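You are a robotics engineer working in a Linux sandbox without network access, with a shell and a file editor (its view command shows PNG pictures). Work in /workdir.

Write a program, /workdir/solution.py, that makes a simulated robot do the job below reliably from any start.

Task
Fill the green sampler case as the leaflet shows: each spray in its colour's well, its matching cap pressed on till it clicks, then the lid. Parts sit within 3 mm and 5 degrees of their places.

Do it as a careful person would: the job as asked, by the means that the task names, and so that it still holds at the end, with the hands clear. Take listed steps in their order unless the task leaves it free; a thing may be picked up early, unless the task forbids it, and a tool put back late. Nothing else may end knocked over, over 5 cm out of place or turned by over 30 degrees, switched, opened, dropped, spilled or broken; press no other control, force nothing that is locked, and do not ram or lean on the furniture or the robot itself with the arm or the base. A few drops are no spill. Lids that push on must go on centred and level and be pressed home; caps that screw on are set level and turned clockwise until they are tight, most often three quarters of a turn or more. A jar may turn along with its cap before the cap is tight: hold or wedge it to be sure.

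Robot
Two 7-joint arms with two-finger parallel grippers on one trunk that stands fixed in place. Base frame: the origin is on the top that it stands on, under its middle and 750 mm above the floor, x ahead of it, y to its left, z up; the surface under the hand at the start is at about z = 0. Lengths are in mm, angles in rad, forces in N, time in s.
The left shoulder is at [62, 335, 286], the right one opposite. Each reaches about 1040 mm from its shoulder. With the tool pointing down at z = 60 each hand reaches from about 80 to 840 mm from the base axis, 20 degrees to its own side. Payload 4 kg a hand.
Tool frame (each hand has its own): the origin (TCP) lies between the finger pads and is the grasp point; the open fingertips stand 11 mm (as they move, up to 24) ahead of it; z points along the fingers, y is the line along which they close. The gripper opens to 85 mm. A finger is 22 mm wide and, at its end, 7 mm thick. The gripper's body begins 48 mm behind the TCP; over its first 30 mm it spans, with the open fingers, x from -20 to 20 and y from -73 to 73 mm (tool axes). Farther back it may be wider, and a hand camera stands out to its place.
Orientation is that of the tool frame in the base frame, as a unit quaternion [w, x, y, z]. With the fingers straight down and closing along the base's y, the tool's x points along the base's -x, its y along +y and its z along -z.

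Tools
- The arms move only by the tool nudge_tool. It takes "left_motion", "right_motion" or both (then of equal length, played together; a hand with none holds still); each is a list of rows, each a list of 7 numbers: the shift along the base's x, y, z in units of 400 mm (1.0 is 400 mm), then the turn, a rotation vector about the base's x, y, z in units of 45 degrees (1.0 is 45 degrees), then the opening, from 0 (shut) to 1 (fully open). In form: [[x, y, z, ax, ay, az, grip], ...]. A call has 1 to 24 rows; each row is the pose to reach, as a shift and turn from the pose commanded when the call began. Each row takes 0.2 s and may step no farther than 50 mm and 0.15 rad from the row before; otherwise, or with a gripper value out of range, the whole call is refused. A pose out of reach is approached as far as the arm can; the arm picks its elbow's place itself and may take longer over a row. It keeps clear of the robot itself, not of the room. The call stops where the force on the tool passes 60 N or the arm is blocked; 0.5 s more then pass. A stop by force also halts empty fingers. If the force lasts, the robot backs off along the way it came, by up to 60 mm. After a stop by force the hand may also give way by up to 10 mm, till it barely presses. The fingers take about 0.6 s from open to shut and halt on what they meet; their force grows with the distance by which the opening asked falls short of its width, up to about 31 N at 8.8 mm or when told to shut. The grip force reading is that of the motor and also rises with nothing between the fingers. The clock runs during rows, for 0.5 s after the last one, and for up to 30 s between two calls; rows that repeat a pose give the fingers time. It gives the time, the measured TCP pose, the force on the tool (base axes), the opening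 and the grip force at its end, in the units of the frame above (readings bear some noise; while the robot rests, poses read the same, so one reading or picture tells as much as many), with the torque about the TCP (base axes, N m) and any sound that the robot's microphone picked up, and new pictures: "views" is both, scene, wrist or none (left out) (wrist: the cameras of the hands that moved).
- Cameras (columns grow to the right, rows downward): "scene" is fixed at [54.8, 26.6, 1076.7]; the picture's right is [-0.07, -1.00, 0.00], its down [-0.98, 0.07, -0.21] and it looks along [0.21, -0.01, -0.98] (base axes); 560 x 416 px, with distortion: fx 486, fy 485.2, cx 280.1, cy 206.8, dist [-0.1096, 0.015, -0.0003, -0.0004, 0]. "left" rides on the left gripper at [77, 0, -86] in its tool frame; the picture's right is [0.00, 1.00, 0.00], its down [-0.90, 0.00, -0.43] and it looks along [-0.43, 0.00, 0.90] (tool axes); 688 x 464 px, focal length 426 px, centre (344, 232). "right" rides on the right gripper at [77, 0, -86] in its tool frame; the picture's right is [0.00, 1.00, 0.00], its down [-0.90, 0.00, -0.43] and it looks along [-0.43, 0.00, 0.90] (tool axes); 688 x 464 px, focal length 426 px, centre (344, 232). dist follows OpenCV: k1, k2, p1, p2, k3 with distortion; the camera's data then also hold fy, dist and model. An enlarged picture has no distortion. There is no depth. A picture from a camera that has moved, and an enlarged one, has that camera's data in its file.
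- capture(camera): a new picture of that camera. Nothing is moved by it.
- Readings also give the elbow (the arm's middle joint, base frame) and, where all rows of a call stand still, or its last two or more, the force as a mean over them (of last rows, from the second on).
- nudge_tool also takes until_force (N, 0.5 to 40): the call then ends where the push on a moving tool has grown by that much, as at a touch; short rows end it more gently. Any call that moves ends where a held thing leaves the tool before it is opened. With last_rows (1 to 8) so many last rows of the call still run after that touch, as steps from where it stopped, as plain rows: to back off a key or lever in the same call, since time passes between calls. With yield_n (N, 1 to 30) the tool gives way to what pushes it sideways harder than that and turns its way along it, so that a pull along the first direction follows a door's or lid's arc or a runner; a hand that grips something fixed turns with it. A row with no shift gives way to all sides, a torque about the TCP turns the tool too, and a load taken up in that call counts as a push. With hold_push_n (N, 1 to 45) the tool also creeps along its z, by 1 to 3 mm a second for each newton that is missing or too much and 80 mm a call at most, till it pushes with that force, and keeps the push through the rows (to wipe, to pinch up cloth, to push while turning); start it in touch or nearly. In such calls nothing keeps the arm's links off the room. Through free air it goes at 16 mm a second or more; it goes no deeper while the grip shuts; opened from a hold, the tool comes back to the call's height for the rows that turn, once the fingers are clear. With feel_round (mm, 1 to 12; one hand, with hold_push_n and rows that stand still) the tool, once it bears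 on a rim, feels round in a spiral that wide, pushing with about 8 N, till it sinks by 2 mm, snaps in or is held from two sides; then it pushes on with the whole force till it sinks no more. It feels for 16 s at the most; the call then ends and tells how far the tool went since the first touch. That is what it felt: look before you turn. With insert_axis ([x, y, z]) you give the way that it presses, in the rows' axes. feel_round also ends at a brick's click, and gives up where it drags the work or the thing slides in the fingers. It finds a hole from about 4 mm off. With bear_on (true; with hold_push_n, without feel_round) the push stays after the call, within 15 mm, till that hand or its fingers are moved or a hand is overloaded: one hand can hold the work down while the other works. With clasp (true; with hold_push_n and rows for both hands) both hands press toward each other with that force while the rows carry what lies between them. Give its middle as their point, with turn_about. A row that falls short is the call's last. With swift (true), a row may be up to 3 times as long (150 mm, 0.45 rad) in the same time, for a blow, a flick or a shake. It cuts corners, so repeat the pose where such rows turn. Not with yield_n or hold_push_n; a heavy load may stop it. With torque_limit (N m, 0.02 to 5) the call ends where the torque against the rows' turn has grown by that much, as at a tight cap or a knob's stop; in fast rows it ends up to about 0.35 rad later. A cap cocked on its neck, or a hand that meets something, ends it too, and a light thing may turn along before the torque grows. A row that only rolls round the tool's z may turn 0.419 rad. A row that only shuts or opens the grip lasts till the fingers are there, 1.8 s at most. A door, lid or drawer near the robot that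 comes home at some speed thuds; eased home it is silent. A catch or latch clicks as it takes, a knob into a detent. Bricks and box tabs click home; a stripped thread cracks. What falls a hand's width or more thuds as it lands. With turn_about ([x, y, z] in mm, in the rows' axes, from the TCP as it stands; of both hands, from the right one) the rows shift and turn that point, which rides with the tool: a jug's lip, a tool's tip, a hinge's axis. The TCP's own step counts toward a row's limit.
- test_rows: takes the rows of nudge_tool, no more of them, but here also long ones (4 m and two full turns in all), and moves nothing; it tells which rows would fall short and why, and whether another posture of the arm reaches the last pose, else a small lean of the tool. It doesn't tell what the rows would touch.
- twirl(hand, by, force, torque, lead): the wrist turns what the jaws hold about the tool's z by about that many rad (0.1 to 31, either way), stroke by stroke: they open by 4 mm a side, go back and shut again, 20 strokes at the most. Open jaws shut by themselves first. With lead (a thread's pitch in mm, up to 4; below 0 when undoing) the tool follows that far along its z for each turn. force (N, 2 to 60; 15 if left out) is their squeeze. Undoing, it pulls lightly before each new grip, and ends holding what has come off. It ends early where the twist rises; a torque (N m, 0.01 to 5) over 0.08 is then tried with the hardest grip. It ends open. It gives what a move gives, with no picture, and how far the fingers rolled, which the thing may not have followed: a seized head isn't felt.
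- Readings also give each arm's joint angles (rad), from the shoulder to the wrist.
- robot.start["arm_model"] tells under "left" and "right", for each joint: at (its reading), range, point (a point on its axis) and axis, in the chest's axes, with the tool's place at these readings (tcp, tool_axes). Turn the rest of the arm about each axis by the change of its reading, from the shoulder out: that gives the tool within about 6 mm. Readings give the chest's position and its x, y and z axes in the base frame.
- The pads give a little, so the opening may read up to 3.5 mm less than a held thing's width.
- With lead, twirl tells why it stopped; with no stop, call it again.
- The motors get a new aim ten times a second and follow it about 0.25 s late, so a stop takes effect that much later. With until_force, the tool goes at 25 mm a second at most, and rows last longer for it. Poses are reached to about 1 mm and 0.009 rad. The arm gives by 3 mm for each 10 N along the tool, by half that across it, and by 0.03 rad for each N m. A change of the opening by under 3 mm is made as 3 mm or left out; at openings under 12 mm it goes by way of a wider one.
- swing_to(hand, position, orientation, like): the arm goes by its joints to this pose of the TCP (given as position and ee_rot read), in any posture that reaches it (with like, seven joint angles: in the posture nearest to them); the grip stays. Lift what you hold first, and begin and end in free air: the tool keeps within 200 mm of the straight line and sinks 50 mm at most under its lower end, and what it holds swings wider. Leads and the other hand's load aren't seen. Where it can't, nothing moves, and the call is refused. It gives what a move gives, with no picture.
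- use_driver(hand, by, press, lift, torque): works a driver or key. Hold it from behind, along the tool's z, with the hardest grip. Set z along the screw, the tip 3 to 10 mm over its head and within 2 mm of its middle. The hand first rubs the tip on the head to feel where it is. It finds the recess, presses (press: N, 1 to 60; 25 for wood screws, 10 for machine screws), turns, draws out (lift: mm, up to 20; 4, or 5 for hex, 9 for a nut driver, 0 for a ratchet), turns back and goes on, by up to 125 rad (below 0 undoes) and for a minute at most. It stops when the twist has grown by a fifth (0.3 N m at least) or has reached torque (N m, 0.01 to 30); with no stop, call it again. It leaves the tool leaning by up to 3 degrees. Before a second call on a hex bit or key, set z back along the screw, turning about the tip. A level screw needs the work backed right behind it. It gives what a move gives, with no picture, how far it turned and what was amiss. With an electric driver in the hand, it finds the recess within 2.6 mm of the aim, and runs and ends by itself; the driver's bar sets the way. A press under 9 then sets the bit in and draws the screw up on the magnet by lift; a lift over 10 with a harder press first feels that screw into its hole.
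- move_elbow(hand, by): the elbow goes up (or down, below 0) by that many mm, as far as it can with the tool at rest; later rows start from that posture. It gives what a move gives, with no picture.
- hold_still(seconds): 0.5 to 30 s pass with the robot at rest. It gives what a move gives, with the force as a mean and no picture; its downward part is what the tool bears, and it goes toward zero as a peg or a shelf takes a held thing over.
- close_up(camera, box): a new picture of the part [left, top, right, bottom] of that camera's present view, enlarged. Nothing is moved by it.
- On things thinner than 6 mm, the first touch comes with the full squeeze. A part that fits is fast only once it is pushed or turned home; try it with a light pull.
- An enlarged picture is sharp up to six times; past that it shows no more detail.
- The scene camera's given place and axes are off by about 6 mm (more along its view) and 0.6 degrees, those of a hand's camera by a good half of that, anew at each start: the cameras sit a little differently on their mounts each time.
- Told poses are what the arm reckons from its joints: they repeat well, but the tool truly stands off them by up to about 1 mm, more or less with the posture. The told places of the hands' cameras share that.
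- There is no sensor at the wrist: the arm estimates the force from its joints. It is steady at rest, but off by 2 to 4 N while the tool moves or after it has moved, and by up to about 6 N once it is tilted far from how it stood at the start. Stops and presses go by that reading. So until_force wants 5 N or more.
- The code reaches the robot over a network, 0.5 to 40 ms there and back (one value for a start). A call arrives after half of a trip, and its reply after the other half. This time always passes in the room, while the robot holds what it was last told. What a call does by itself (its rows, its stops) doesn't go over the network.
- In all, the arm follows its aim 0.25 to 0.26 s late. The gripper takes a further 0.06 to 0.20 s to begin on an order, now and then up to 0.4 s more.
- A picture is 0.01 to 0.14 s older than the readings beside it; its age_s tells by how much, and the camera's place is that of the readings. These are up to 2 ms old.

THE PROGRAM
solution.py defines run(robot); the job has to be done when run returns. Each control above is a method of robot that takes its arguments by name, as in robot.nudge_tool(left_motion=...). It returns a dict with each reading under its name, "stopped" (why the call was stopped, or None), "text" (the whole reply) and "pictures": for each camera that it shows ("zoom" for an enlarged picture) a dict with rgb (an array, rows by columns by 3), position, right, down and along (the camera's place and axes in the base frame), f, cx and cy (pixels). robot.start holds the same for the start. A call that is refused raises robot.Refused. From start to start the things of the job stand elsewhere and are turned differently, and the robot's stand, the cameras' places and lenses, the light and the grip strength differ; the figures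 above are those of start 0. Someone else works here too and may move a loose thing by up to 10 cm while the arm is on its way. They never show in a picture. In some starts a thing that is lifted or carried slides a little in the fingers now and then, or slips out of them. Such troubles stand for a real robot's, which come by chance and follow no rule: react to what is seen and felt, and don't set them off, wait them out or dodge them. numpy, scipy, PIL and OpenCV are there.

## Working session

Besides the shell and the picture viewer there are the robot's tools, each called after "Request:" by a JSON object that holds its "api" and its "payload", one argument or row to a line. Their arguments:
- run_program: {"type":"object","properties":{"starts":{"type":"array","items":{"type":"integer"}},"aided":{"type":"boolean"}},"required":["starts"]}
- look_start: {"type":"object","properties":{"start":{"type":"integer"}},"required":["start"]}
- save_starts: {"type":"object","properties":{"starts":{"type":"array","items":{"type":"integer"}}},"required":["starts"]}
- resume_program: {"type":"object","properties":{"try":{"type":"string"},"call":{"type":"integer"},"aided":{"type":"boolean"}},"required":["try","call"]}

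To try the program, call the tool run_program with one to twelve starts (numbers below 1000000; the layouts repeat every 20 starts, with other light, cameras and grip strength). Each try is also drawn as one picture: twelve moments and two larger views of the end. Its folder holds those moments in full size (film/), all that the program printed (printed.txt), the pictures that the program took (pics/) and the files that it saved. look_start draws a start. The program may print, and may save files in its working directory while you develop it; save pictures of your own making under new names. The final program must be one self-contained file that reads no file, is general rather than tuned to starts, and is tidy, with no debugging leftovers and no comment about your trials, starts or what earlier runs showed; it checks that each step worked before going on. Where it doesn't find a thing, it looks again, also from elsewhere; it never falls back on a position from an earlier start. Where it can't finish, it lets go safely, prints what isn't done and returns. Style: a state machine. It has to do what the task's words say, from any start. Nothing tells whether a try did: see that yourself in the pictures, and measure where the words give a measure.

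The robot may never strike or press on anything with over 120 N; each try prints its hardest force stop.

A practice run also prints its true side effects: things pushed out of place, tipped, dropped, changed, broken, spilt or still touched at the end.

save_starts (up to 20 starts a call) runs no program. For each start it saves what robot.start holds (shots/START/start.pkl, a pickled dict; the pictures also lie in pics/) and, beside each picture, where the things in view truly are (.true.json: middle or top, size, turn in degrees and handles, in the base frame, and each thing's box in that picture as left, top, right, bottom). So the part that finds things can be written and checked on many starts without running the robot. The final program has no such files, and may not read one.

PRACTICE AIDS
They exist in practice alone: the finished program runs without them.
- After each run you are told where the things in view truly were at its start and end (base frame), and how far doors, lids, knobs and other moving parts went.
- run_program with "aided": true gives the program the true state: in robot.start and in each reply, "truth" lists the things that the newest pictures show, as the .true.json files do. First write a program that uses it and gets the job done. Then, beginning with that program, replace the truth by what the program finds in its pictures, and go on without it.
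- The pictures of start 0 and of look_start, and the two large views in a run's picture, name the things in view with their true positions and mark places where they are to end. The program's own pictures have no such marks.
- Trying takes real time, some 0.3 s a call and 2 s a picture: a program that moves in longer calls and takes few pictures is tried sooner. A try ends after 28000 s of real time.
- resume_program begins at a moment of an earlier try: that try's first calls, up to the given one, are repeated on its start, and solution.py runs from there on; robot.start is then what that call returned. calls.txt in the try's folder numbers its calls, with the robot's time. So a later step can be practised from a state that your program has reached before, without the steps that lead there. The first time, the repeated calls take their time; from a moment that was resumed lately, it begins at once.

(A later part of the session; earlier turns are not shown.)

```bash
cd /workdir; python3 -c "
import json,pickle
for s in range(20):
    d=pickle.load(open(f'shots/{s}/start.pkl','rb'))
    print('==',s,d['left_position'],d['right_position'],d['chest position'],d['pictures']['scene']['position'], d['pictures']['scene']['rgb'].shape, d['pictures']['scene']['f'], d['pictures']['left']['f'], d['left_finger_gap'])
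    seen={}
    for c in ['scene','left','right']:
        for t in json.load(open(f'shots/{s}/pics/000_{c}.true.json'))['things']: seen[t['name']]=t
    for n,t in seen.items(): print('  ',n,t['centre'],t['size'],t['yaw'],t['tilt'],t['foot_top_z'])
"
```

```text
== 0 [525.2, 418.5, 292.2] [440.1, -132.3, 299.8] [0.1, 0.1, 285.9] [  54.8   26.6 1076.7] (416, 560, 3) 486.0 426.2 85.3
   sampler case [284.0, 73.0, 25.0] [178.0, 50.0, 32.0] -162.0 0 [9.0, 41.0]
   foam insert [469.0, 359.0, 32.0] [171.0, 43.0, 46.0] -129.0 7 [0.0, 63.0]
   sampler lid [417.0, -188.0, 44.0] [178.0, 50.0, 70.0] -90.0 0 [9.0, 79.0]
   yellow sample spray [275.0, 202.0, 44.0] [16.0, 16.0, 70.0] -90.0 0 [9.0, 79.0]
   pink sample spray [274.0, 346.0, 44.0] [16.0, 16.0, 70.0] -90.0 0 [9.0, 79.0]
   purple sample spray [275.0, 154.0, 44.0] [16.0, 16.0, 70.0] -90.0 0 [9.0, 79.0]
   blue sample spray [274.0, 298.0, 44.0] [16.0, 16.0, 70.0] -90.0 0 [9.0, 79.0]
   orange sample spray [275.0, 250.0, 44.0] [16.0, 16.0, 70.0] -90.0 0 [9.0, 79.0]
   yellow spray cap [361.0, -80.0, 18.0] [17.0, 17.0, 22.0] -169.0 90 [9.0, 26.0]
   pink spray cap [226.0, -283.0, 18.0] [17.0, 17.0, 22.0] 167.0 90 [9.0, 26.0]
   purple spray cap [175.0, -137.0, 8.0] [17.0, 17.0, 22.0] -166.0 90 [-2.0, 19.0]
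   blue spray cap [364.0, -289.0, 18.0] [17.0, 17.0, 22.0] -174.0 90 [9.0, 26.0]
   orange spray cap [177.0, -55.0, 9.0] [17.0, 17.0, 22.0] 172.0 90 [0.0, 17.0]
   sampler leaflet [622.0, 0.0, 133.0] [420.0, 193.0, 265.0] -87.0 0 [0.0, 265.0]
   sampler kit board [333.0, 46.0, 11.0] [680.0, 265.0, 21.0] -90.0 0 [0.0, 21.0]
== 1 [415.6, 197.3, 303.2] [430.7, -161.0, 322.6] [0.1, 0.0, 285.6] [ -31.1  -66.9 1038. ] (416, 560, 3) 429.3 426.2 85.2
   sampler case [327.0, 53.0, 25.0] [178.0, 50.0, 32.0] 136.0 0 [9.0, 41.0]
   foam insert [323.0, 314.0, 32.0] [171.0, 43.0, 46.0] -112.0 0 [9.0, 55.0]
   sampler lid [362.0, -226.0, 44.0] [178.0, 50.0, 70.0] -90.0 0 [9.0, 79.0]
   yellow sample spray [222.0, 165.0, 44.0] [16.0, 16.0, 70.0] -90.0 0 [9.0, 79.0]
   pink sample spray [223.0, 309.0, 44.0] [16.0, 16.0, 70.0] -90.0 0 [9.0, 79.0]
   purple sample spray [222.0, 117.0, 44.0] [16.0, 16.0, 70.0] -90.0 0 [9.0, 79.0]
   blue sample spray [223.0, 261.0, 44.0] [16.0, 16.0, 70.0] -90.0 0 [9.0, 79.0]
   orange sample spray [222.0, 213.0, 44.0] [16.0, 16.0, 70.0] -90.0 0 [9.0, 79.0]
   yellow spray cap [259.0, -172.0, 18.0] [17.0, 17.0, 22.0] -153.0 90 [9.0, 26.0]
   pink spray cap [215.0, -320.0, 18.0] [17.0, 17.0, 22.0] -19.0 90 [9.0, 26.0]
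   purple spray cap [117.0, -125.0, 8.0] [17.0, 17.0, 22.0] -145.0 90 [-4.0, 20.0]
   blue spray cap [284.0, -344.0, 8.0] [17.0, 17.0, 22.0] -93.0 90 [-2.0, 19.0]
   orange spray cap [166.0, -224.0, 18.0] [17.0, 17.0, 22.0] -152.0 90 [9.0, 26.0]
   sampler leaflet [561.0, 56.0, 133.0] [420.0, 193.0, 265.0] -86.0 0 [0.0, 265.0]
   sampler kit board [280.0, 9.0, 11.0] [680.0, 265.0, 21.0] -90.0 0 [0.0, 21.0]
== 2 [386.5, 249.6, 353.3] [447.8, -104.5, 276.9] [-0.0, -0.3, 285.9] [  91.9 -143.1  983.2] (416, 560, 3) 409.7 426.2 85.3
   sampler case [365.0, 25.0, 25.0] [178.0, 50.0, 32.0] 28.0 0 [9.0, 41.0]
   foam insert [486.0, 332.0, 30.0] [171.0, 43.0, 46.0] 23.0 5 [0.0, 61.0]
   sampler lid [381.0, -199.0, 44.0] [178.0, 50.0, 70.0] 95.0 0 [9.0, 79.0]
   yellow sample spray [275.0, 199.0, 44.0] [16.0, 16.0, 70.0] -90.0 0 [9.0, 79.0]
   pink sample spray [275.0, 343.0, 44.0] [16.0, 16.0, 70.0] -90.0 0 [9.0, 79.0]
   purple sample spray [275.0, 151.0, 44.0] [16.0, 16.0, 70.0] -90.0 0 [9.0, 79.0]
   blue sample spray [275.0, 295.0, 44.0] [16.0, 16.0, 70.0] -90.0 0 [9.0, 79.0]
   orange sample spray [275.0, 247.0, 44.0] [16.0, 16.0, 70.0] -90.0 0 [9.0, 79.0]
   yellow spray cap [290.0, -250.0, 18.0] [17.0, 17.0, 22.0] -98.0 90 [9.0, 26.0]
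   pink spray cap [362.0, -72.0, 18.0] [17.0, 17.0, 22.0] 134.0 90 [9.0, 26.0]
   purple spray cap [187.0, -185.0, 9.0] [17.0, 17.0, 22.0] -159.0 90 [0.0, 17.0]
   blue spray cap [228.0, -136.0, 18.0] [17.0, 17.0, 22.0] -94.0 90 [9.0, 26.0]
   orange spray cap [262.0, -310.0, 9.0] [17.0, 17.0, 22.0] -158.0 90 [0.0, 17.0]
   sampler leaflet [606.0, 20.0, 133.0] [420.0, 193.0, 265.0] -87.0 0 [0.0, 265.0]
   sampler kit board [333.0, 43.0, 11.0] [680.0, 265.0, 21.0] -90.0 0 [0.0, 21.0]
== 3 [433.1, 154.8, 343.3] [406.7, -214.0, 357.3] [-0.2, 0.3, 285.6] [ 26.6 789.5 529. ] (416, 560, 3) 451.4 426.2 85.2
   sampler case [298.0, -45.0, 25.0] [178.0, 50.0, 32.0] -134.0 0 [9.0, 41.0]
   foam insert [398.0, 310.0, 32.0] [171.0, 43.0, 46.0] -67.0 0 [9.0, 55.0]
   sampler lid [364.0, -235.0, 44.0] [178.0, 50.0, 70.0] -90.0 0 [9.0, 79.0]
   yellow sample spray [223.0, 156.0, 44.0] [16.0, 16.0, 70.0] -90.0 0 [9.0, 79.0]
   pink sample spray [223.0, 300.0, 44.0] [16.0, 16.0, 70.0] -90.0 0 [9.0, 79.0]
   purple sample spray [223.0, 108.0, 44.0] [16.0, 16.0, 70.0] -90.0 0 [9.0, 79.0]
   blue sample spray [223.0, 252.0, 44.0] [16.0, 16.0, 70.0] -90.0 0 [9.0, 79.0]
   orange sample spray [223.0, 204.0, 44.0] [16.0, 16.0, 70.0] -90.0 0 [9.0, 79.0]
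   pink spray cap [428.0, -292.0, 9.0] [17.0, 17.0, 22.0] -79.0 90 [0.0, 17.0]
   orange spray cap [283.0, -212.0, 18.0] [17.0, 17.0, 22.0] -60.0 90 [9.0, 26.0]
   sampler leaflet [572.0, -37.0, 133.0] [420.0, 193.0, 265.0] -94.0 0 [0.0, 265.0]
   sampler kit board [281.0, 0.0, 11.0] [680.0, 265.0, 21.0] -90.0 0 [0.0, 21.0]
== 4 [413.9, 199.2, 262.9] [411.3, -205.4, 348.5] [0.1, 0.0, 285.9] [  56.5   65.1 1043.6] (416, 560, 3) 458.2 426.2 85.2
   sampler case [280.0, 39.0, 25.0] [178.0, 50.0, 32.0] -44.0 0 [9.0, 41.0]
   foam insert [388.0, 359.0, 32.0] [171.0, 43.0, 46.0] -102.0 0 [9.0, 55.0]
   sampler lid [388.0, -180.0, 44.0] [178.0, 50.0, 70.0] -91.0 0 [9.0, 79.0]
   yellow sample spray [258.0, 214.0, 44.0] [16.0, 16.0, 70.0] -91.0 0 [9.0, 79.0]
   pink sample spray [262.0, 358.0, 44.0] [16.0, 16.0, 70.0] -91.0 0 [9.0, 79.0]
   purple sample spray [257.0, 166.0, 44.0] [16.0, 16.0, 70.0] -91.0 0 [9.0, 79.0]
   blue sample spray [260.0, 310.0, 44.0] [16.0, 16.0, 70.0] -91.0 0 [9.0, 79.0]
   orange sample spray [259.0, 262.0, 44.0] [16.0, 16.0, 70.0] -91.0 0 [9.0, 79.0]
   yellow spray cap [196.0, -208.0, 18.0] [17.0, 17.0, 22.0] 175.0 90 [9.0, 26.0]
   pink spray cap [185.0, -264.0, 18.0] [17.0, 17.0, 22.0] -62.0 90 [9.0, 26.0]
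   purple spray cap [303.0, -75.0, 18.0] [17.0, 17.0, 22.0] -6.0 90 [9.0, 26.0]
   blue spray cap [292.0, -269.0, 18.0] [17.0, 17.0, 22.0] -25.0 90 [9.0, 26.0]
   orange spray cap [243.0, -309.0, 9.0] [17.0, 17.0, 22.0] -8.0 90 [0.0, 17.0]
   sampler leaflet [608.0, 41.0, 133.0] [420.0, 193.0, 265.0] -95.0 0 [0.0, 265.0]
   sampler kit board [311.0, 57.0, 11.0] [680.0, 265.0, 21.0] -91.0 0 [0.0, 21.0]
== 5 [393.6, 238.8, 324.1] [498.2, -218.3, 254.0] [0.2, 0.0, 285.7] [  47.4  -16.5 1054.1] (416, 560, 3) 408.5 426.2 85.1
   sampler case [212.0, 40.0, 25.0] [178.0, 50.0, 32.0] 170.0 0 [9.0, 41.0]
   foam insert [320.0, 254.0, 32.0] [171.0, 43.0, 46.0] -89.0 0 [9.0, 55.0]
   sampler lid [418.0, -268.0, 44.0] [178.0, 50.0, 70.0] 2.0 6 [0.0, 88.0]
   yellow sample spray [223.0, 156.0, 44.0] [16.0, 16.0, 70.0] -90.0 0 [9.0, 79.0]
   pink sample spray [223.0, 300.0, 44.0] [16.0, 16.0, 70.0] -90.0 0 [9.0, 79.0]
   purple sample spray [223.0, 108.0, 44.0] [16.0, 16.0, 70.0] -90.0 0 [9.0, 79.0]
   blue sample spray [223.0, 252.0, 44.0] [16.0, 16.0, 70.0] -90.0 0 [9.0, 79.0]
   orange sample spray [223.0, 204.0, 44.0] [16.0, 16.0, 70.0] -90.0 0 [9.0, 79.0]
   yellow spray cap [256.0, -291.0, 17.0] [17.0, 17.0, 22.0] 87.0 90 [7.0, 28.0]
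   pink spray cap [133.0, -193.0, 9.0] [17.0, 17.0, 22.0] -137.0 90 [0.0, 17.0]
   purple spray cap [132.0, -354.0, 8.0] [17.0, 17.0, 22.0] -125.0 90 [-2.0, 19.0]
   blue spray cap [311.0, -184.0, 17.0] [17.0, 17.0, 22.0] 79.0 90 [7.0, 28.0]
   orange spray cap [273.0, -221.0, 17.0] [17.0, 17.0, 22.0] 45.0 90 [7.0, 28.0]
   sampler leaflet [555.0, 58.0, 133.0] [420.0, 193.0, 265.0] -86.0 0 [0.0, 265.0]
   sampler kit board [281.0, 0.0, 11.0] [680.0, 265.0, 21.0] -90.0 0 [0.0, 21.0]
== 6 [434.8, 148.5, 325.0] [455.1, -297.1, 308.6] [-0.1, -0.1, 285.7] [   2.7   69.3 1036.5] (416, 560, 3) 444.6 426.2 85.1
   sampler case [378.0, 52.0, 25.0] [178.0, 50.0, 32.0] 93.0 0 [9.0, 41.0]
   foam insert [406.0, 319.0, 32.0] [171.0, 43.0, 46.0] 99.0 0 [9.0, 55.0]
   sampler lid [384.0, -212.0, 44.0] [178.0, 50.0, 70.0] -94.0 0 [9.0, 79.0]
   yellow sample spray [271.0, 160.0, 44.0] [16.0, 16.0, 70.0] -89.0 0 [9.0, 79.0]
   pink sample spray [269.0, 304.0, 44.0] [16.0, 16.0, 70.0] -89.0 0 [9.0, 79.0]
   purple sample spray [272.0, 112.0, 44.0] [16.0, 16.0, 70.0] -89.0 0 [9.0, 79.0]
   blue sample spray [270.0, 256.0, 44.0] [16.0, 16.0, 70.0] -89.0 0 [9.0, 79.0]
   orange sample spray [270.0, 208.0, 44.0] [16.0, 16.0, 70.0] -89.0 0 [9.0, 79.0]
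   yellow spray cap [182.0, -126.0, 8.0] [17.0, 17.0, 22.0] -163.0 90 [-2.0, 19.0]
   pink spray cap [326.0, -379.0, 8.0] [17.0, 17.0, 22.0] -13.0 90 [-2.0, 19.0]
   purple spray cap [452.0, -319.0, 18.0] [17.0, 17.0, 22.0] 90.0 90 [9.0, 26.0]
   blue spray cap [264.0, -263.0, 18.0] [17.0, 17.0, 22.0] -40.0 90 [9.0, 26.0]
   orange spray cap [391.0, -347.0, 8.0] [17.0, 17.0, 22.0] -123.0 90 [-2.0, 19.0]
   sampler leaflet [593.0, 89.0, 133.0] [420.0, 193.0, 265.0] -88.0 0 [0.0, 265.0]
   sampler kit board [332.0, 5.0, 11.0] [680.0, 265.0, 21.0] -89.0 0 [0.0, 21.0]
== 7 [457.5, 293.4, 291.4] [452.7, -84.1, 308.5] [-0.2, -0.1, 285.9] [ -566.  -1047.   1123.9] (416, 560, 3) 505.1 426.2 85.1
   sampler case [310.0, 35.0, 25.0] [178.0, 50.0, 32.0] -163.0 0 [9.0, 41.0]
   foam insert [387.0, 332.0, 32.0] [171.0, 43.0, 46.0] -3.0 0 [9.0, 55.0]
   sampler lid [388.0, -180.0, 44.0] [178.0, 50.0, 70.0] -94.0 0 [9.0, 79.0]
   yellow sample spray [272.0, 219.0, 44.0] [16.0, 16.0, 70.0] -94.0 0 [9.0, 79.0]
   pink sample spray [281.0, 363.0, 44.0] [16.0, 16.0, 70.0] -94.0 0 [9.0, 79.0]
   purple sample spray [269.0, 171.0, 44.0] [16.0, 16.0, 70.0] -94.0 0 [9.0, 79.0]
   blue sample spray [278.0, 315.0, 44.0] [16.0, 16.0, 70.0] -94.0 0 [9.0, 79.0]
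   orange sample spray [275.0, 267.0, 44.0] [16.0, 16.0, 70.0] -94.0 0 [9.0, 79.0]
   yellow spray cap [218.0, 173.0, 18.0] [17.0, 17.0, 22.0] -147.0 90 [9.0, 26.0]
   pink spray cap [225.0, -316.0, 9.0] [17.0, 17.0, 22.0] -115.0 90 [0.0, 17.0]
   purple spray cap [283.0, -257.0, 18.0] [17.0, 17.0, 22.0] -179.0 90 [9.0, 26.0]
   blue spray cap [208.0, -244.0, 18.0] [17.0, 17.0, 22.0] 169.0 90 [9.0, 26.0]
   orange spray cap [191.0, -56.0, 18.0] [17.0, 17.0, 22.0] 85.0 90 [9.0, 26.0]
   sampler leaflet [608.0, 46.0, 133.0] [420.0, 193.0, 265.0] -88.0 0 [0.0, 265.0]
   sampler kit board [320.0, 60.0, 11.0] [680.0, 265.0, 21.0] -94.0 0 [0.0, 21.0]
== 8 [423.2, 180.3, 286.4] [474.0, -265.6, 308.2] [0.1, -0.1, 285.6] [ -27.5 -139.5  977.9] (416, 560, 3) 409.8 426.2 85.2
   sampler case [318.0, -37.0, 25.0] [178.0, 50.0, 32.0] 77.0 0 [9.0, 41.0]
   foam insert [322.0, 292.0, 32.0] [171.0, 43.0, 46.0] 142.0 0 [9.0, 55.0]
   sampler lid [361.0, -236.0, 44.0] [178.0, 50.0, 70.0] -90.0 0 [9.0, 79.0]
   yellow sample spray [220.0, 155.0, 44.0] [16.0, 16.0, 70.0] -90.0 0 [9.0, 79.0]
   pink sample spray [219.0, 299.0, 44.0] [16.0, 16.0, 70.0] -90.0 0 [9.0, 79.0]
   purple sample spray [220.0, 107.0, 44.0] [16.0, 16.0, 70.0] -90.0 0 [9.0, 79.0]
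   blue sample spray [219.0, 251.0, 44.0] [16.0, 16.0, 70.0] -90.0 0 [9.0, 79.0]
   orange sample spray [220.0, 203.0, 44.0] [16.0, 16.0, 70.0] -90.0 0 [9.0, 79.0]
   yellow spray cap [300.0, 136.0, 18.0] [17.0, 17.0, 22.0] -162.0 90 [9.0, 26.0]
   pink spray cap [273.0, -279.0, 18.0] [17.0, 17.0, 22.0] -12.0 90 [9.0, 26.0]
   purple spray cap [125.0, -289.0, 11.0] [17.0, 17.0, 22.0] -156.0 180 [0.0, 22.0]
   blue spray cap [182.0, -270.0, 18.0] [17.0, 17.0, 22.0] 58.0 90 [9.0, 26.0]
   orange spray cap [198.0, -149.0, 18.0] [17.0, 17.0, 22.0] 165.0 90 [9.0, 26.0]
   sampler leaflet [559.0, -61.0, 133.0] [420.0, 193.0, 265.0] -84.0 0 [0.0, 265.0]
   sampler kit board [278.0, -1.0, 11.0] [680.0, 265.0, 21.0] -90.0 0 [0.0, 21.0]
== 9 [382.4, 255.3, 319.3] [453.4, -76.6, 298.8] [0.2, -0.1, 285.7] [  90.    46.7 1047.1] (416, 560, 3) 473.8 426.2 85.2
   sampler case [349.0, 71.0, 25.0] [178.0, 50.0, 32.0] 17.0 0 [9.0, 41.0]
   foam insert [417.0, 360.0, 32.0] [171.0, 43.0, 46.0] -165.0 0 [9.0, 55.0]
   sampler lid [441.0, -132.0, 44.0] [178.0, 50.0, 70.0] -93.0 0 [9.0, 79.0]
   yellow sample spray [274.0, 206.0, 44.0] [16.0, 16.0, 70.0] -90.0 0 [9.0, 79.0]
   pink sample spray [274.0, 350.0, 44.0] [16.0, 16.0, 70.0] -90.0 0 [9.0, 79.0]
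   purple sample spray [274.0, 158.0, 44.0] [16.0, 16.0, 70.0] -90.0 0 [9.0, 79.0]
   blue sample spray [274.0, 302.0, 44.0] [16.0, 16.0, 70.0] -90.0 0 [9.0, 79.0]
   orange sample spray [274.0, 254.0, 44.0] [16.0, 16.0, 70.0] -90.0 0 [9.0, 79.0]
   yellow spray cap [345.0, -107.0, 17.0] [17.0, 17.0, 22.0] 20.0 90 [7.0, 28.0]
   pink spray cap [177.0, -250.0, 9.0] [17.0, 17.0, 22.0] 145.0 90 [0.0, 17.0]
   purple spray cap [329.0, -285.0, 18.0] [17.0, 17.0, 22.0] 88.0 90 [7.0, 28.0]
   blue spray cap [207.0, -317.0, 9.0] [17.0, 17.0, 22.0] -98.0 90 [0.0, 17.0]
   orange spray cap [205.0, -169.0, 17.0] [17.0, 17.0, 22.0] -40.0 90 [7.0, 28.0]
   sampler leaflet [599.0, 81.0, 133.0] [420.0, 193.0, 265.0] -95.0 0 [0.0, 265.0]
   sampler kit board [331.0, 50.0, 11.0] [680.0, 265.0, 21.0] -90.0 0 [0.0, 21.0]
== 10 [497.1, 392.0, 297.8] [372.1, -53.1, 341.1] [0.1, 0.1, 285.7] [-53.9 -25.2 997.3] (416, 560, 3) 448.9 426.2 85.0
   sampler case [252.0, 52.0, 25.0] [178.0, 50.0, 32.0] 128.0 0 [9.0, 41.0]
   foam insert [423.0, 191.0, 32.0] [171.0, 43.0, 46.0] 109.0 0 [9.0, 55.0]
   sampler lid [407.0, -166.0, 44.0] [178.0, 50.0, 70.0] -91.0 0 [9.0, 79.0]
   yellow sample spray [275.0, 228.0, 44.0] [16.0, 16.0, 70.0] -91.0 0 [9.0, 79.0]
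   pink sample spray [277.0, 372.0, 44.0] [16.0, 16.0, 70.0] -91.0 0 [9.0, 79.0]
   purple sample spray [274.0, 180.0, 44.0] [16.0, 16.0, 70.0] -91.0 0 [9.0, 79.0]
   blue sample spray [276.0, 324.0, 44.0] [16.0, 16.0, 70.0] -91.0 0 [9.0, 79.0]
   orange sample spray [275.0, 276.0, 44.0] [16.0, 16.0, 70.0] -91.0 0 [9.0, 79.0]
   yellow spray cap [239.0, -142.0, 18.0] [17.0, 17.0, 22.0] 18.0 90 [9.0, 26.0]
   pink spray cap [224.0, -102.0, 18.0] [17.0, 17.0, 22.0] -119.0 90 [9.0, 26.0]
   purple spray cap [308.0, -64.0, 18.0] [17.0, 17.0, 22.0] -72.0 90 [9.0, 26.0]
   blue spray cap [338.0, -235.0, 18.0] [17.0, 17.0, 22.0] 9.0 90 [9.0, 26.0]
   orange spray cap [307.0, -181.0, 18.0] [17.0, 17.0, 22.0] 51.0 90 [9.0, 26.0]
   sampler leaflet [622.0, -43.0, 133.0] [420.0, 193.0, 265.0] -92.0 0 [0.0, 265.0]
   sampler kit board [329.0, 71.0, 11.0] [680.0, 265.0, 21.0] -91.0 0 [0.0, 21.0]
== 11 [425.1, 176.7, 357.1] [427.7, -168.1, 333.6] [-0.1, 0.0, 285.7] [-223.9  204.6 1292.3] (416, 560, 3) 505.1 426.2 85.1
   sampler case [317.0, -2.0, 25.0] [178.0, 50.0, 32.0] -56.0 0 [9.0, 41.0]
   foam insert [324.0, 225.0, 32.0] [171.0, 43.0, 46.0] 132.0 0 [9.0, 55.0]
   sampler lid [335.0, -222.0, 44.0] [178.0, 50.0, 70.0] 16.0 0 [9.0, 79.0]
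   yellow sample spray [223.0, 156.0, 44.0] [16.0, 16.0, 70.0] -90.0 0 [9.0, 79.0]
   pink sample spray [223.0, 300.0, 44.0] [16.0, 16.0, 70.0] -90.0 0 [9.0, 79.0]
   purple sample spray [223.0, 108.0, 44.0] [16.0, 16.0, 70.0] -90.0 0 [9.0, 79.0]
   blue sample spray [223.0, 252.0, 44.0] [16.0, 16.0, 70.0] -90.0 0 [9.0, 79.0]
   orange sample spray [223.0, 204.0, 44.0] [16.0, 16.0, 70.0] -90.0 0 [9.0, 79.0]
   yellow spray cap [216.0, -316.0, 18.0] [17.0, 17.0, 22.0] 74.0 90 [9.0, 26.0]
   pink spray cap [186.0, -264.0, 18.0] [17.0, 17.0, 22.0] 59.0 90 [9.0, 26.0]
   purple spray cap [426.0, -297.0, 11.0] [17.0, 17.0, 22.0] 12.0 180 [0.0, 22.0]
   blue spray cap [322.0, -359.0, 9.0] [17.0, 17.0, 22.0] -59.0 90 [0.0, 17.0]
   orange spray cap [221.0, -116.0, 18.0] [17.0, 17.0, 22.0] 82.0 90 [9.0, 26.0]
   sampler leaflet [551.0, -89.0, 133.0] [420.0, 193.0, 265.0] -90.0 0 [0.0, 265.0]
   sampler kit board [281.0, 0.0, 11.0] [680.0, 265.0, 21.0] -90.0 0 [0.0, 21.0]
== 12 [440.2, 132.1, 338.3] [431.8, -160.2, 312.3] [-0.1, 0.1, 285.7] [   1.3   96.2 1038.8] (416, 560, 3) 443.8 426.2 85.1
   sampler case [363.0, 16.0, 25.0] [178.0, 50.0, 32.0] -96.0 0 [9.0, 41.0]
   foam insert [405.0, 352.0, 32.0] [171.0, 43.0, 46.0] -14.0 0 [9.0, 55.0]
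   sampler lid [403.0, -193.0, 44.0] [178.0, 50.0, 70.0] -91.0 0 [9.0, 79.0]
   yellow sample spray [272.0, 201.0, 44.0] [16.0, 16.0, 70.0] -91.0 0 [9.0, 79.0]
   pink sample spray [276.0, 345.0, 44.0] [16.0, 16.0, 70.0] -91.0 0 [9.0, 79.0]
   purple sample spray [271.0, 153.0, 44.0] [16.0, 16.0, 70.0] -91.0 0 [9.0, 79.0]
   blue sample spray [275.0, 297.0, 44.0] [16.0, 16.0, 70.0] -91.0 0 [9.0, 79.0]
   orange sample spray [273.0, 249.0, 44.0] [16.0, 16.0, 70.0] -91.0 0 [9.0, 79.0]
   yellow spray cap [305.0, 159.0, 18.0] [17.0, 17.0, 22.0] 91.0 90 [9.0, 26.0]
   pink spray cap [242.0, -333.0, 9.0] [17.0, 17.0, 22.0] 46.0 90 [0.0, 17.0]
   purple spray cap [334.0, -282.0, 18.0] [17.0, 17.0, 22.0] 64.0 90 [9.0, 26.0]
   blue spray cap [476.0, -281.0, 9.0] [17.0, 17.0, 22.0] -51.0 90 [-2.0, 20.0]
   orange spray cap [169.0, -265.0, 8.0] [17.0, 17.0, 22.0] 139.0 90 [-2.0, 19.0]
   sampler leaflet [626.0, 88.0, 133.0] [420.0, 193.0, 265.0] -92.0 0 [0.0, 265.0]
   sampler kit board [326.0, 44.0, 11.0] [680.0, 265.0, 21.0] -91.0 0 [0.0, 21.0]
== 13 [359.1, 113.7, 359.2] [429.2, -165.5, 326.7] [-0.2, -0.1, 285.7] [ -67.1 -335.6  900.6] (416, 560, 3) 473.7 426.2 85.1
   sampler case [368.0, 20.0, 25.0] [178.0, 50.0, 32.0] 177.0 0 [9.0, 41.0]
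   foam insert [397.0, 360.0, 32.0] [171.0, 43.0, 46.0] -116.0 0 [9.0, 55.0]
   sampler lid [415.0, -188.0, 44.0] [178.0, 50.0, 70.0] -88.0 0 [9.0, 79.0]
   yellow sample spray [262.0, 199.0, 44.0] [16.0, 16.0, 70.0] -88.0 0 [9.0, 79.0]
   pink sample spray [257.0, 343.0, 44.0] [16.0, 16.0, 70.0] -88.0 0 [9.0, 79.0]
   purple sample spray [264.0, 151.0, 44.0] [16.0, 16.0, 70.0] -88.0 0 [9.0, 79.0]
   blue sample spray [259.0, 295.0, 44.0] [16.0, 16.0, 70.0] -88.0 0 [9.0, 79.0]
   orange sample spray [261.0, 247.0, 44.0] [16.0, 16.0, 70.0] -88.0 0 [9.0, 79.0]
   yellow spray cap [324.0, -246.0, 18.0] [17.0, 17.0, 22.0] -54.0 90 [9.0, 26.0]
   purple spray cap [224.0, 173.0, 18.0] [17.0, 17.0, 22.0] -60.0 90 [9.0, 26.0]
   blue spray cap [345.0, -150.0, 18.0] [17.0, 17.0, 22.0] -131.0 90 [9.0, 26.0]
   orange spray cap [223.0, -240.0, 18.0] [17.0, 17.0, 22.0] 12.0 90 [9.0, 26.0]
   sampler leaflet [600.0, 107.0, 133.0] [420.0, 193.0, 265.0] -93.0 0 [0.0, 265.0]
   sampler kit board [325.0, 45.0, 11.0] [680.0, 265.0, 21.0] -88.0 0 [0.0, 21.0]
== 14 [473.1, 267.9, 260.5] [439.0, -137.4, 301.2] [-0.1, 0.0, 285.8] [   7.8  215.2 1014.3] (416, 560, 3) 406.4 426.2 85.1
   sampler case [382.0, 42.0, 25.0] [178.0, 50.0, 32.0] -132.0 0 [9.0, 41.0]
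   foam insert [394.0, 206.0, 32.0] [171.0, 43.0, 46.0] 144.0 0 [9.0, 55.0]
   sampler lid [405.0, -209.0, 44.0] [178.0, 50.0, 70.0] -74.0 0 [9.0, 79.0]
   yellow sample spray [274.0, 200.0, 44.0] [16.0, 16.0, 70.0] -90.0 0 [9.0, 79.0]
   pink sample spray [274.0, 344.0, 44.0] [16.0, 16.0, 70.0] -90.0 0 [9.0, 79.0]
   purple sample spray [274.0, 152.0, 44.0] [16.0, 16.0, 70.0] -90.0 0 [9.0, 79.0]
   blue sample spray [274.0, 296.0, 44.0] [16.0, 16.0, 70.0] -90.0 0 [9.0, 79.0]
   orange sample spray [274.0, 248.0, 44.0] [16.0, 16.0, 70.0] -90.0 0 [9.0, 79.0]
   yellow spray cap [250.0, -140.0, 18.0] [17.0, 17.0, 22.0] -48.0 90 [9.0, 26.0]
   pink spray cap [233.0, -322.0, 9.0] [17.0, 17.0, 22.0] 1.0 90 [0.0, 17.0]
   purple spray cap [186.0, -113.0, 11.0] [17.0, 17.0, 22.0] 135.0 180 [0.0, 22.0]
   blue spray cap [185.0, -221.0, 8.0] [17.0, 17.0, 22.0] 175.0 90 [-2.0, 19.0]
   orange spray cap [318.0, -175.0, 18.0] [17.0, 17.0, 22.0] 11.0 90 [9.0, 26.0]
   sampler leaflet [607.0, 32.0, 133.0] [420.0, 193.0, 265.0] -87.0 0 [0.0, 265.0]
   sampler kit board [331.0, 44.0, 11.0] [680.0, 265.0, 21.0] -90.0 0 [0.0, 21.0]
== 15 [438.8, 136.7, 287.3] [480.0, -254.3, 326.0] [-0.1, -0.1, 285.9] [  56.1 -759.7  462.1] (416, 560, 3) 469.1 426.2 85.2
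   sampler case [223.0, 21.0, 25.0] [178.0, 50.0, 32.0] 136.0 0 [9.0, 41.0]
   foam insert [351.0, 231.0, 32.0] [171.0, 43.0, 46.0] 94.0 0 [9.0, 55.0]
   sampler lid [364.0, -205.0, 44.0] [178.0, 50.0, 70.0] -91.0 0 [9.0, 79.0]
   yellow sample spray [229.0, 188.0, 44.0] [16.0, 16.0, 70.0] -91.0 0 [9.0, 79.0]
   pink sample spray [231.0, 332.0, 44.0] [16.0, 16.0, 70.0] -91.0 0 [9.0, 79.0]
   purple sample spray [229.0, 140.0, 44.0] [16.0, 16.0, 70.0] -91.0 0 [9.0, 79.0]
   blue sample spray [231.0, 284.0, 44.0] [16.0, 16.0, 70.0] -91.0 0 [9.0, 79.0]
   orange sample spray [230.0, 236.0, 44.0] [16.0, 16.0, 70.0] -91.0 0 [9.0, 79.0]
   yellow spray cap [214.0, -168.0, 18.0] [17.0, 17.0, 22.0] 20.0 90 [9.0, 26.0]
   pink spray cap [299.0, -303.0, 18.0] [17.0, 17.0, 22.0] 17.0 90 [9.0, 26.0]
   purple spray cap [257.0, -111.0, 18.0] [17.0, 17.0, 22.0] 6.0 90 [9.0, 26.0]
   blue spray cap [173.0, -117.0, 18.0] [17.0, 17.0, 22.0] -108.0 90 [9.0, 26.0]
   orange spray cap [125.0, -277.0, 11.0] [17.0, 17.0, 22.0] 161.0 180 [0.0, 22.0]
   sampler leaflet [548.0, -16.0, 133.0] [420.0, 193.0, 265.0] -90.0 0 [0.0, 265.0]
   sampler kit board [285.0, 31.0, 11.0] [680.0, 265.0, 21.0] -91.0 0 [0.0, 21.0]
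== 16 [440.4, 131.4, 299.4] [427.3, -169.9, 303.9] [-0.1, -0.0, 285.7] [-1.0000e+00 -2.4200e+01  1.0108e+03] (416, 560, 3) 496.6 426.2 85.2
   sampler case [262.0, -9.0, 25.0] [178.0, 50.0, 32.0] -15.0 0 [9.0, 41.0]
   foam insert [417.0, 301.0, 32.0] [171.0, 43.0, 46.0] 93.0 0 [9.0, 55.0]
   sampler lid [414.0, -154.0, 44.0] [178.0, 50.0, 70.0] 81.0 0 [9.0, 79.0]
   yellow sample spray [259.0, 202.0, 44.0] [16.0, 16.0, 70.0] -91.0 0 [9.0, 79.0]
   pink sample spray [261.0, 346.0, 44.0] [16.0, 16.0, 70.0] -91.0 0 [9.0, 79.0]
   purple sample spray [258.0, 154.0, 44.0] [16.0, 16.0, 70.0] -91.0 0 [9.0, 79.0]
   blue sample spray [260.0, 298.0, 44.0] [16.0, 16.0, 70.0] -91.0 0 [9.0, 79.0]
   orange sample spray [260.0, 250.0, 44.0] [16.0, 16.0, 70.0] -91.0 0 [9.0, 79.0]
   yellow spray cap [334.0, 206.0, 18.0] [17.0, 17.0, 22.0] -160.0 90 [9.0, 26.0]
   pink spray cap [301.0, -269.0, 18.0] [17.0, 17.0, 22.0] 156.0 90 [9.0, 26.0]
   purple spray cap [287.0, -90.0, 18.0] [17.0, 17.0, 22.0] 148.0 90 [9.0, 26.0]
   blue spray cap [227.0, -308.0, 9.0] [17.0, 17.0, 22.0] 101.0 90 [0.0, 17.0]
   orange spray cap [358.0, -317.0, 9.0] [17.0, 17.0, 22.0] -59.0 90 [-1.0, 18.0]
   sampler leaflet [585.0, 76.0, 133.0] [420.0, 193.0, 265.0] -86.0 0 [0.0, 265.0]
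   sampler kit board [314.0, 45.0, 11.0] [680.0, 265.0, 21.0] -91.0 0 [0.0, 21.0]
== 17 [510.0, 271.2, 262.2] [365.4, -88.4, 333.2] [-0.1, 0.2, 285.8] [ -14.8   94.2 1034.3] (416, 560, 3) 464.2 426.2 85.1
   sampler case [286.0, 78.0, 25.0] [178.0, 50.0, 32.0] -24.0 0 [9.0, 41.0]
   foam insert [457.0, 355.0, 32.0] [171.0, 43.0, 46.0] -141.0 0 [9.0, 55.0]
   sampler lid [480.0, -220.0, 43.0] [178.0, 50.0, 70.0] -15.0 5 [0.0, 85.0]
   yellow sample spray [274.0, 206.0, 44.0] [16.0, 16.0, 70.0] -90.0 0 [9.0, 79.0]
   pink sample spray [274.0, 350.0, 44.0] [16.0, 16.0, 70.0] -90.0 0 [9.0, 79.0]
   purple sample spray [274.0, 158.0, 44.0] [16.0, 16.0, 70.0] -90.0 0 [9.0, 79.0]
   blue sample spray [274.0, 302.0, 44.0] [16.0, 16.0, 70.0] -90.0 0 [9.0, 79.0]
   orange sample spray [274.0, 254.0, 44.0] [16.0, 16.0, 70.0] -90.0 0 [9.0, 79.0]
   yellow spray cap [363.0, -107.0, 18.0] [17.0, 17.0, 22.0] 107.0 90 [9.0, 26.0]
   pink spray cap [447.0, -346.0, 9.0] [17.0, 17.0, 22.0] -27.0 90 [-3.0, 20.0]
   purple spray cap [204.0, 192.0, 18.0] [17.0, 17.0, 22.0] -148.0 90 [9.0, 26.0]
   blue spray cap [291.0, -311.0, 9.0] [17.0, 17.0, 22.0] 173.0 90 [0.0, 17.0]
   orange spray cap [325.0, -207.0, 18.0] [17.0, 17.0, 22.0] -72.0 90 [9.0, 26.0]
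   sampler leaflet [594.0, 53.0, 133.0] [420.0, 193.0, 265.0] -88.0 0 [0.0, 265.0]
   sampler kit board [331.0, 50.0, 11.0] [680.0, 265.0, 21.0] -90.0 0 [0.0, 21.0]
== 18 [426.0, 173.0, 307.7] [423.2, -179.3, 260.0] [0.0, 0.0, 285.8] [  48.    76.3 1021.4] (416, 560, 3) 420.2 426.2 85.1
   sampler case [370.0, 17.0, 25.0] [178.0, 50.0, 32.0] -171.0 0 [9.0, 41.0]
   foam insert [407.0, 343.0, 32.0] [171.0, 43.0, 46.0] -165.0 0 [9.0, 55.0]
   sampler lid [491.0, -215.0, 42.0] [178.0, 50.0, 70.0] 177.0 4 [0.0, 84.0]
   yellow sample spray [274.0, 206.0, 44.0] [16.0, 16.0, 70.0] -90.0 0 [9.0, 79.0]
   pink sample spray [274.0, 350.0, 44.0] [16.0, 16.0, 70.0] -90.0 0 [9.0, 79.0]
   purple sample spray [274.0, 158.0, 44.0] [16.0, 16.0, 70.0] -90.0 0 [9.0, 79.0]
   blue sample spray [274.0, 302.0, 44.0] [16.0, 16.0, 70.0] -90.0 0 [9.0, 79.0]
   orange sample spray [274.0, 254.0, 44.0] [16.0, 16.0, 70.0] -90.0 0 [9.0, 79.0]
   yellow spray cap [289.0, -279.0, 18.0] [17.0, 17.0, 22.0] 50.0 90 [9.0, 26.0]
   pink spray cap [327.0, -313.0, 9.0] [17.0, 17.0, 22.0] 131.0 90 [0.0, 17.0]
   purple spray cap [229.0, -222.0, 18.0] [17.0, 17.0, 22.0] 86.0 90 [9.0, 26.0]
   blue spray cap [181.0, -89.0, 9.0] [17.0, 17.0, 22.0] -75.0 90 [0.0, 17.0]
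   orange spray cap [228.0, -120.0, 18.0] [17.0, 17.0, 22.0] 116.0 90 [9.0, 26.0]
   sampler leaflet [621.0, 64.0, 133.0] [420.0, 193.0, 265.0] -87.0 0 [0.0, 265.0]
   sampler kit board [331.0, 50.0, 11.0] [680.0, 265.0, 21.0] -90.0 0 [0.0, 21.0]
== 19 [421.1, 184.7, 327.8] [484.7, -246.8, 316.3] [0.0, -0.1, 285.9] [-14.7  46.4 991.9] (416, 560, 3) 422.9 426.2 85.3
   sampler case [318.0, 13.0, 25.0] [178.0, 50.0, 32.0] -89.0 0 [9.0, 41.0]
   foam insert [366.0, 270.0, 32.0] [171.0, 43.0, 46.0] 62.0 0 [9.0, 55.0]
   sampler lid [397.0, -221.0, 44.0] [178.0, 50.0, 70.0] -89.0 0 [9.0, 79.0]
   yellow sample spray [250.0, 168.0, 44.0] [16.0, 16.0, 70.0] -89.0 0 [9.0, 79.0]
   pink sample spray [247.0, 312.0, 44.0] [16.0, 16.0, 70.0] -89.0 0 [9.0, 79.0]
   purple sample spray [251.0, 120.0, 44.0] [16.0, 16.0, 70.0] -89.0 0 [9.0, 79.0]
   blue sample spray [248.0, 264.0, 44.0] [16.0, 16.0, 70.0] -89.0 0 [9.0, 79.0]
   orange sample spray [249.0, 216.0, 44.0] [16.0, 16.0, 70.0] -89.0 0 [9.0, 79.0]
   yellow spray cap [200.0, -252.0, 18.0] [17.0, 17.0, 22.0] -1.0 90 [9.0, 26.0]
   pink spray cap [335.0, -110.0, 18.0] [17.0, 17.0, 22.0] 71.0 90 [9.0, 26.0]
   purple spray cap [199.0, -202.0, 18.0] [17.0, 17.0, 22.0] 57.0 90 [9.0, 26.0]
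   blue spray cap [315.0, -220.0, 18.0] [17.0, 17.0, 22.0] 63.0 90 [9.0, 26.0]
   orange spray cap [311.0, -355.0, 9.0] [17.0, 17.0, 22.0] -132.0 90 [-1.0, 18.0]
   sampler leaflet [623.0, -67.0, 133.0] [420.0, 193.0, 265.0] -91.0 0 [0.0, 265.0]
   sampler kit board [310.0, 13.0, 11.0] [680.0, 265.0, 21.0] -89.0 0 [0.0, 21.0]
```

```bash
cd /workdir; mkdir -p my; python3 -c "
import cv2,numpy as np
for k in range(0,20,4):
    ims=[cv2.resize(cv2.imread(f'shots/{s}/pics/000_scene.png'),None,fx=1.5,fy=1.5,interpolation=cv2.INTER_CUBIC) for s in range(k,k+4)]
    cv2.imwrite(f'my/sc{k}.png',np.vstack([np.hstack(ims[:2]),np.hstack(ims[2:])]))
"
```

```text
(no output)
```

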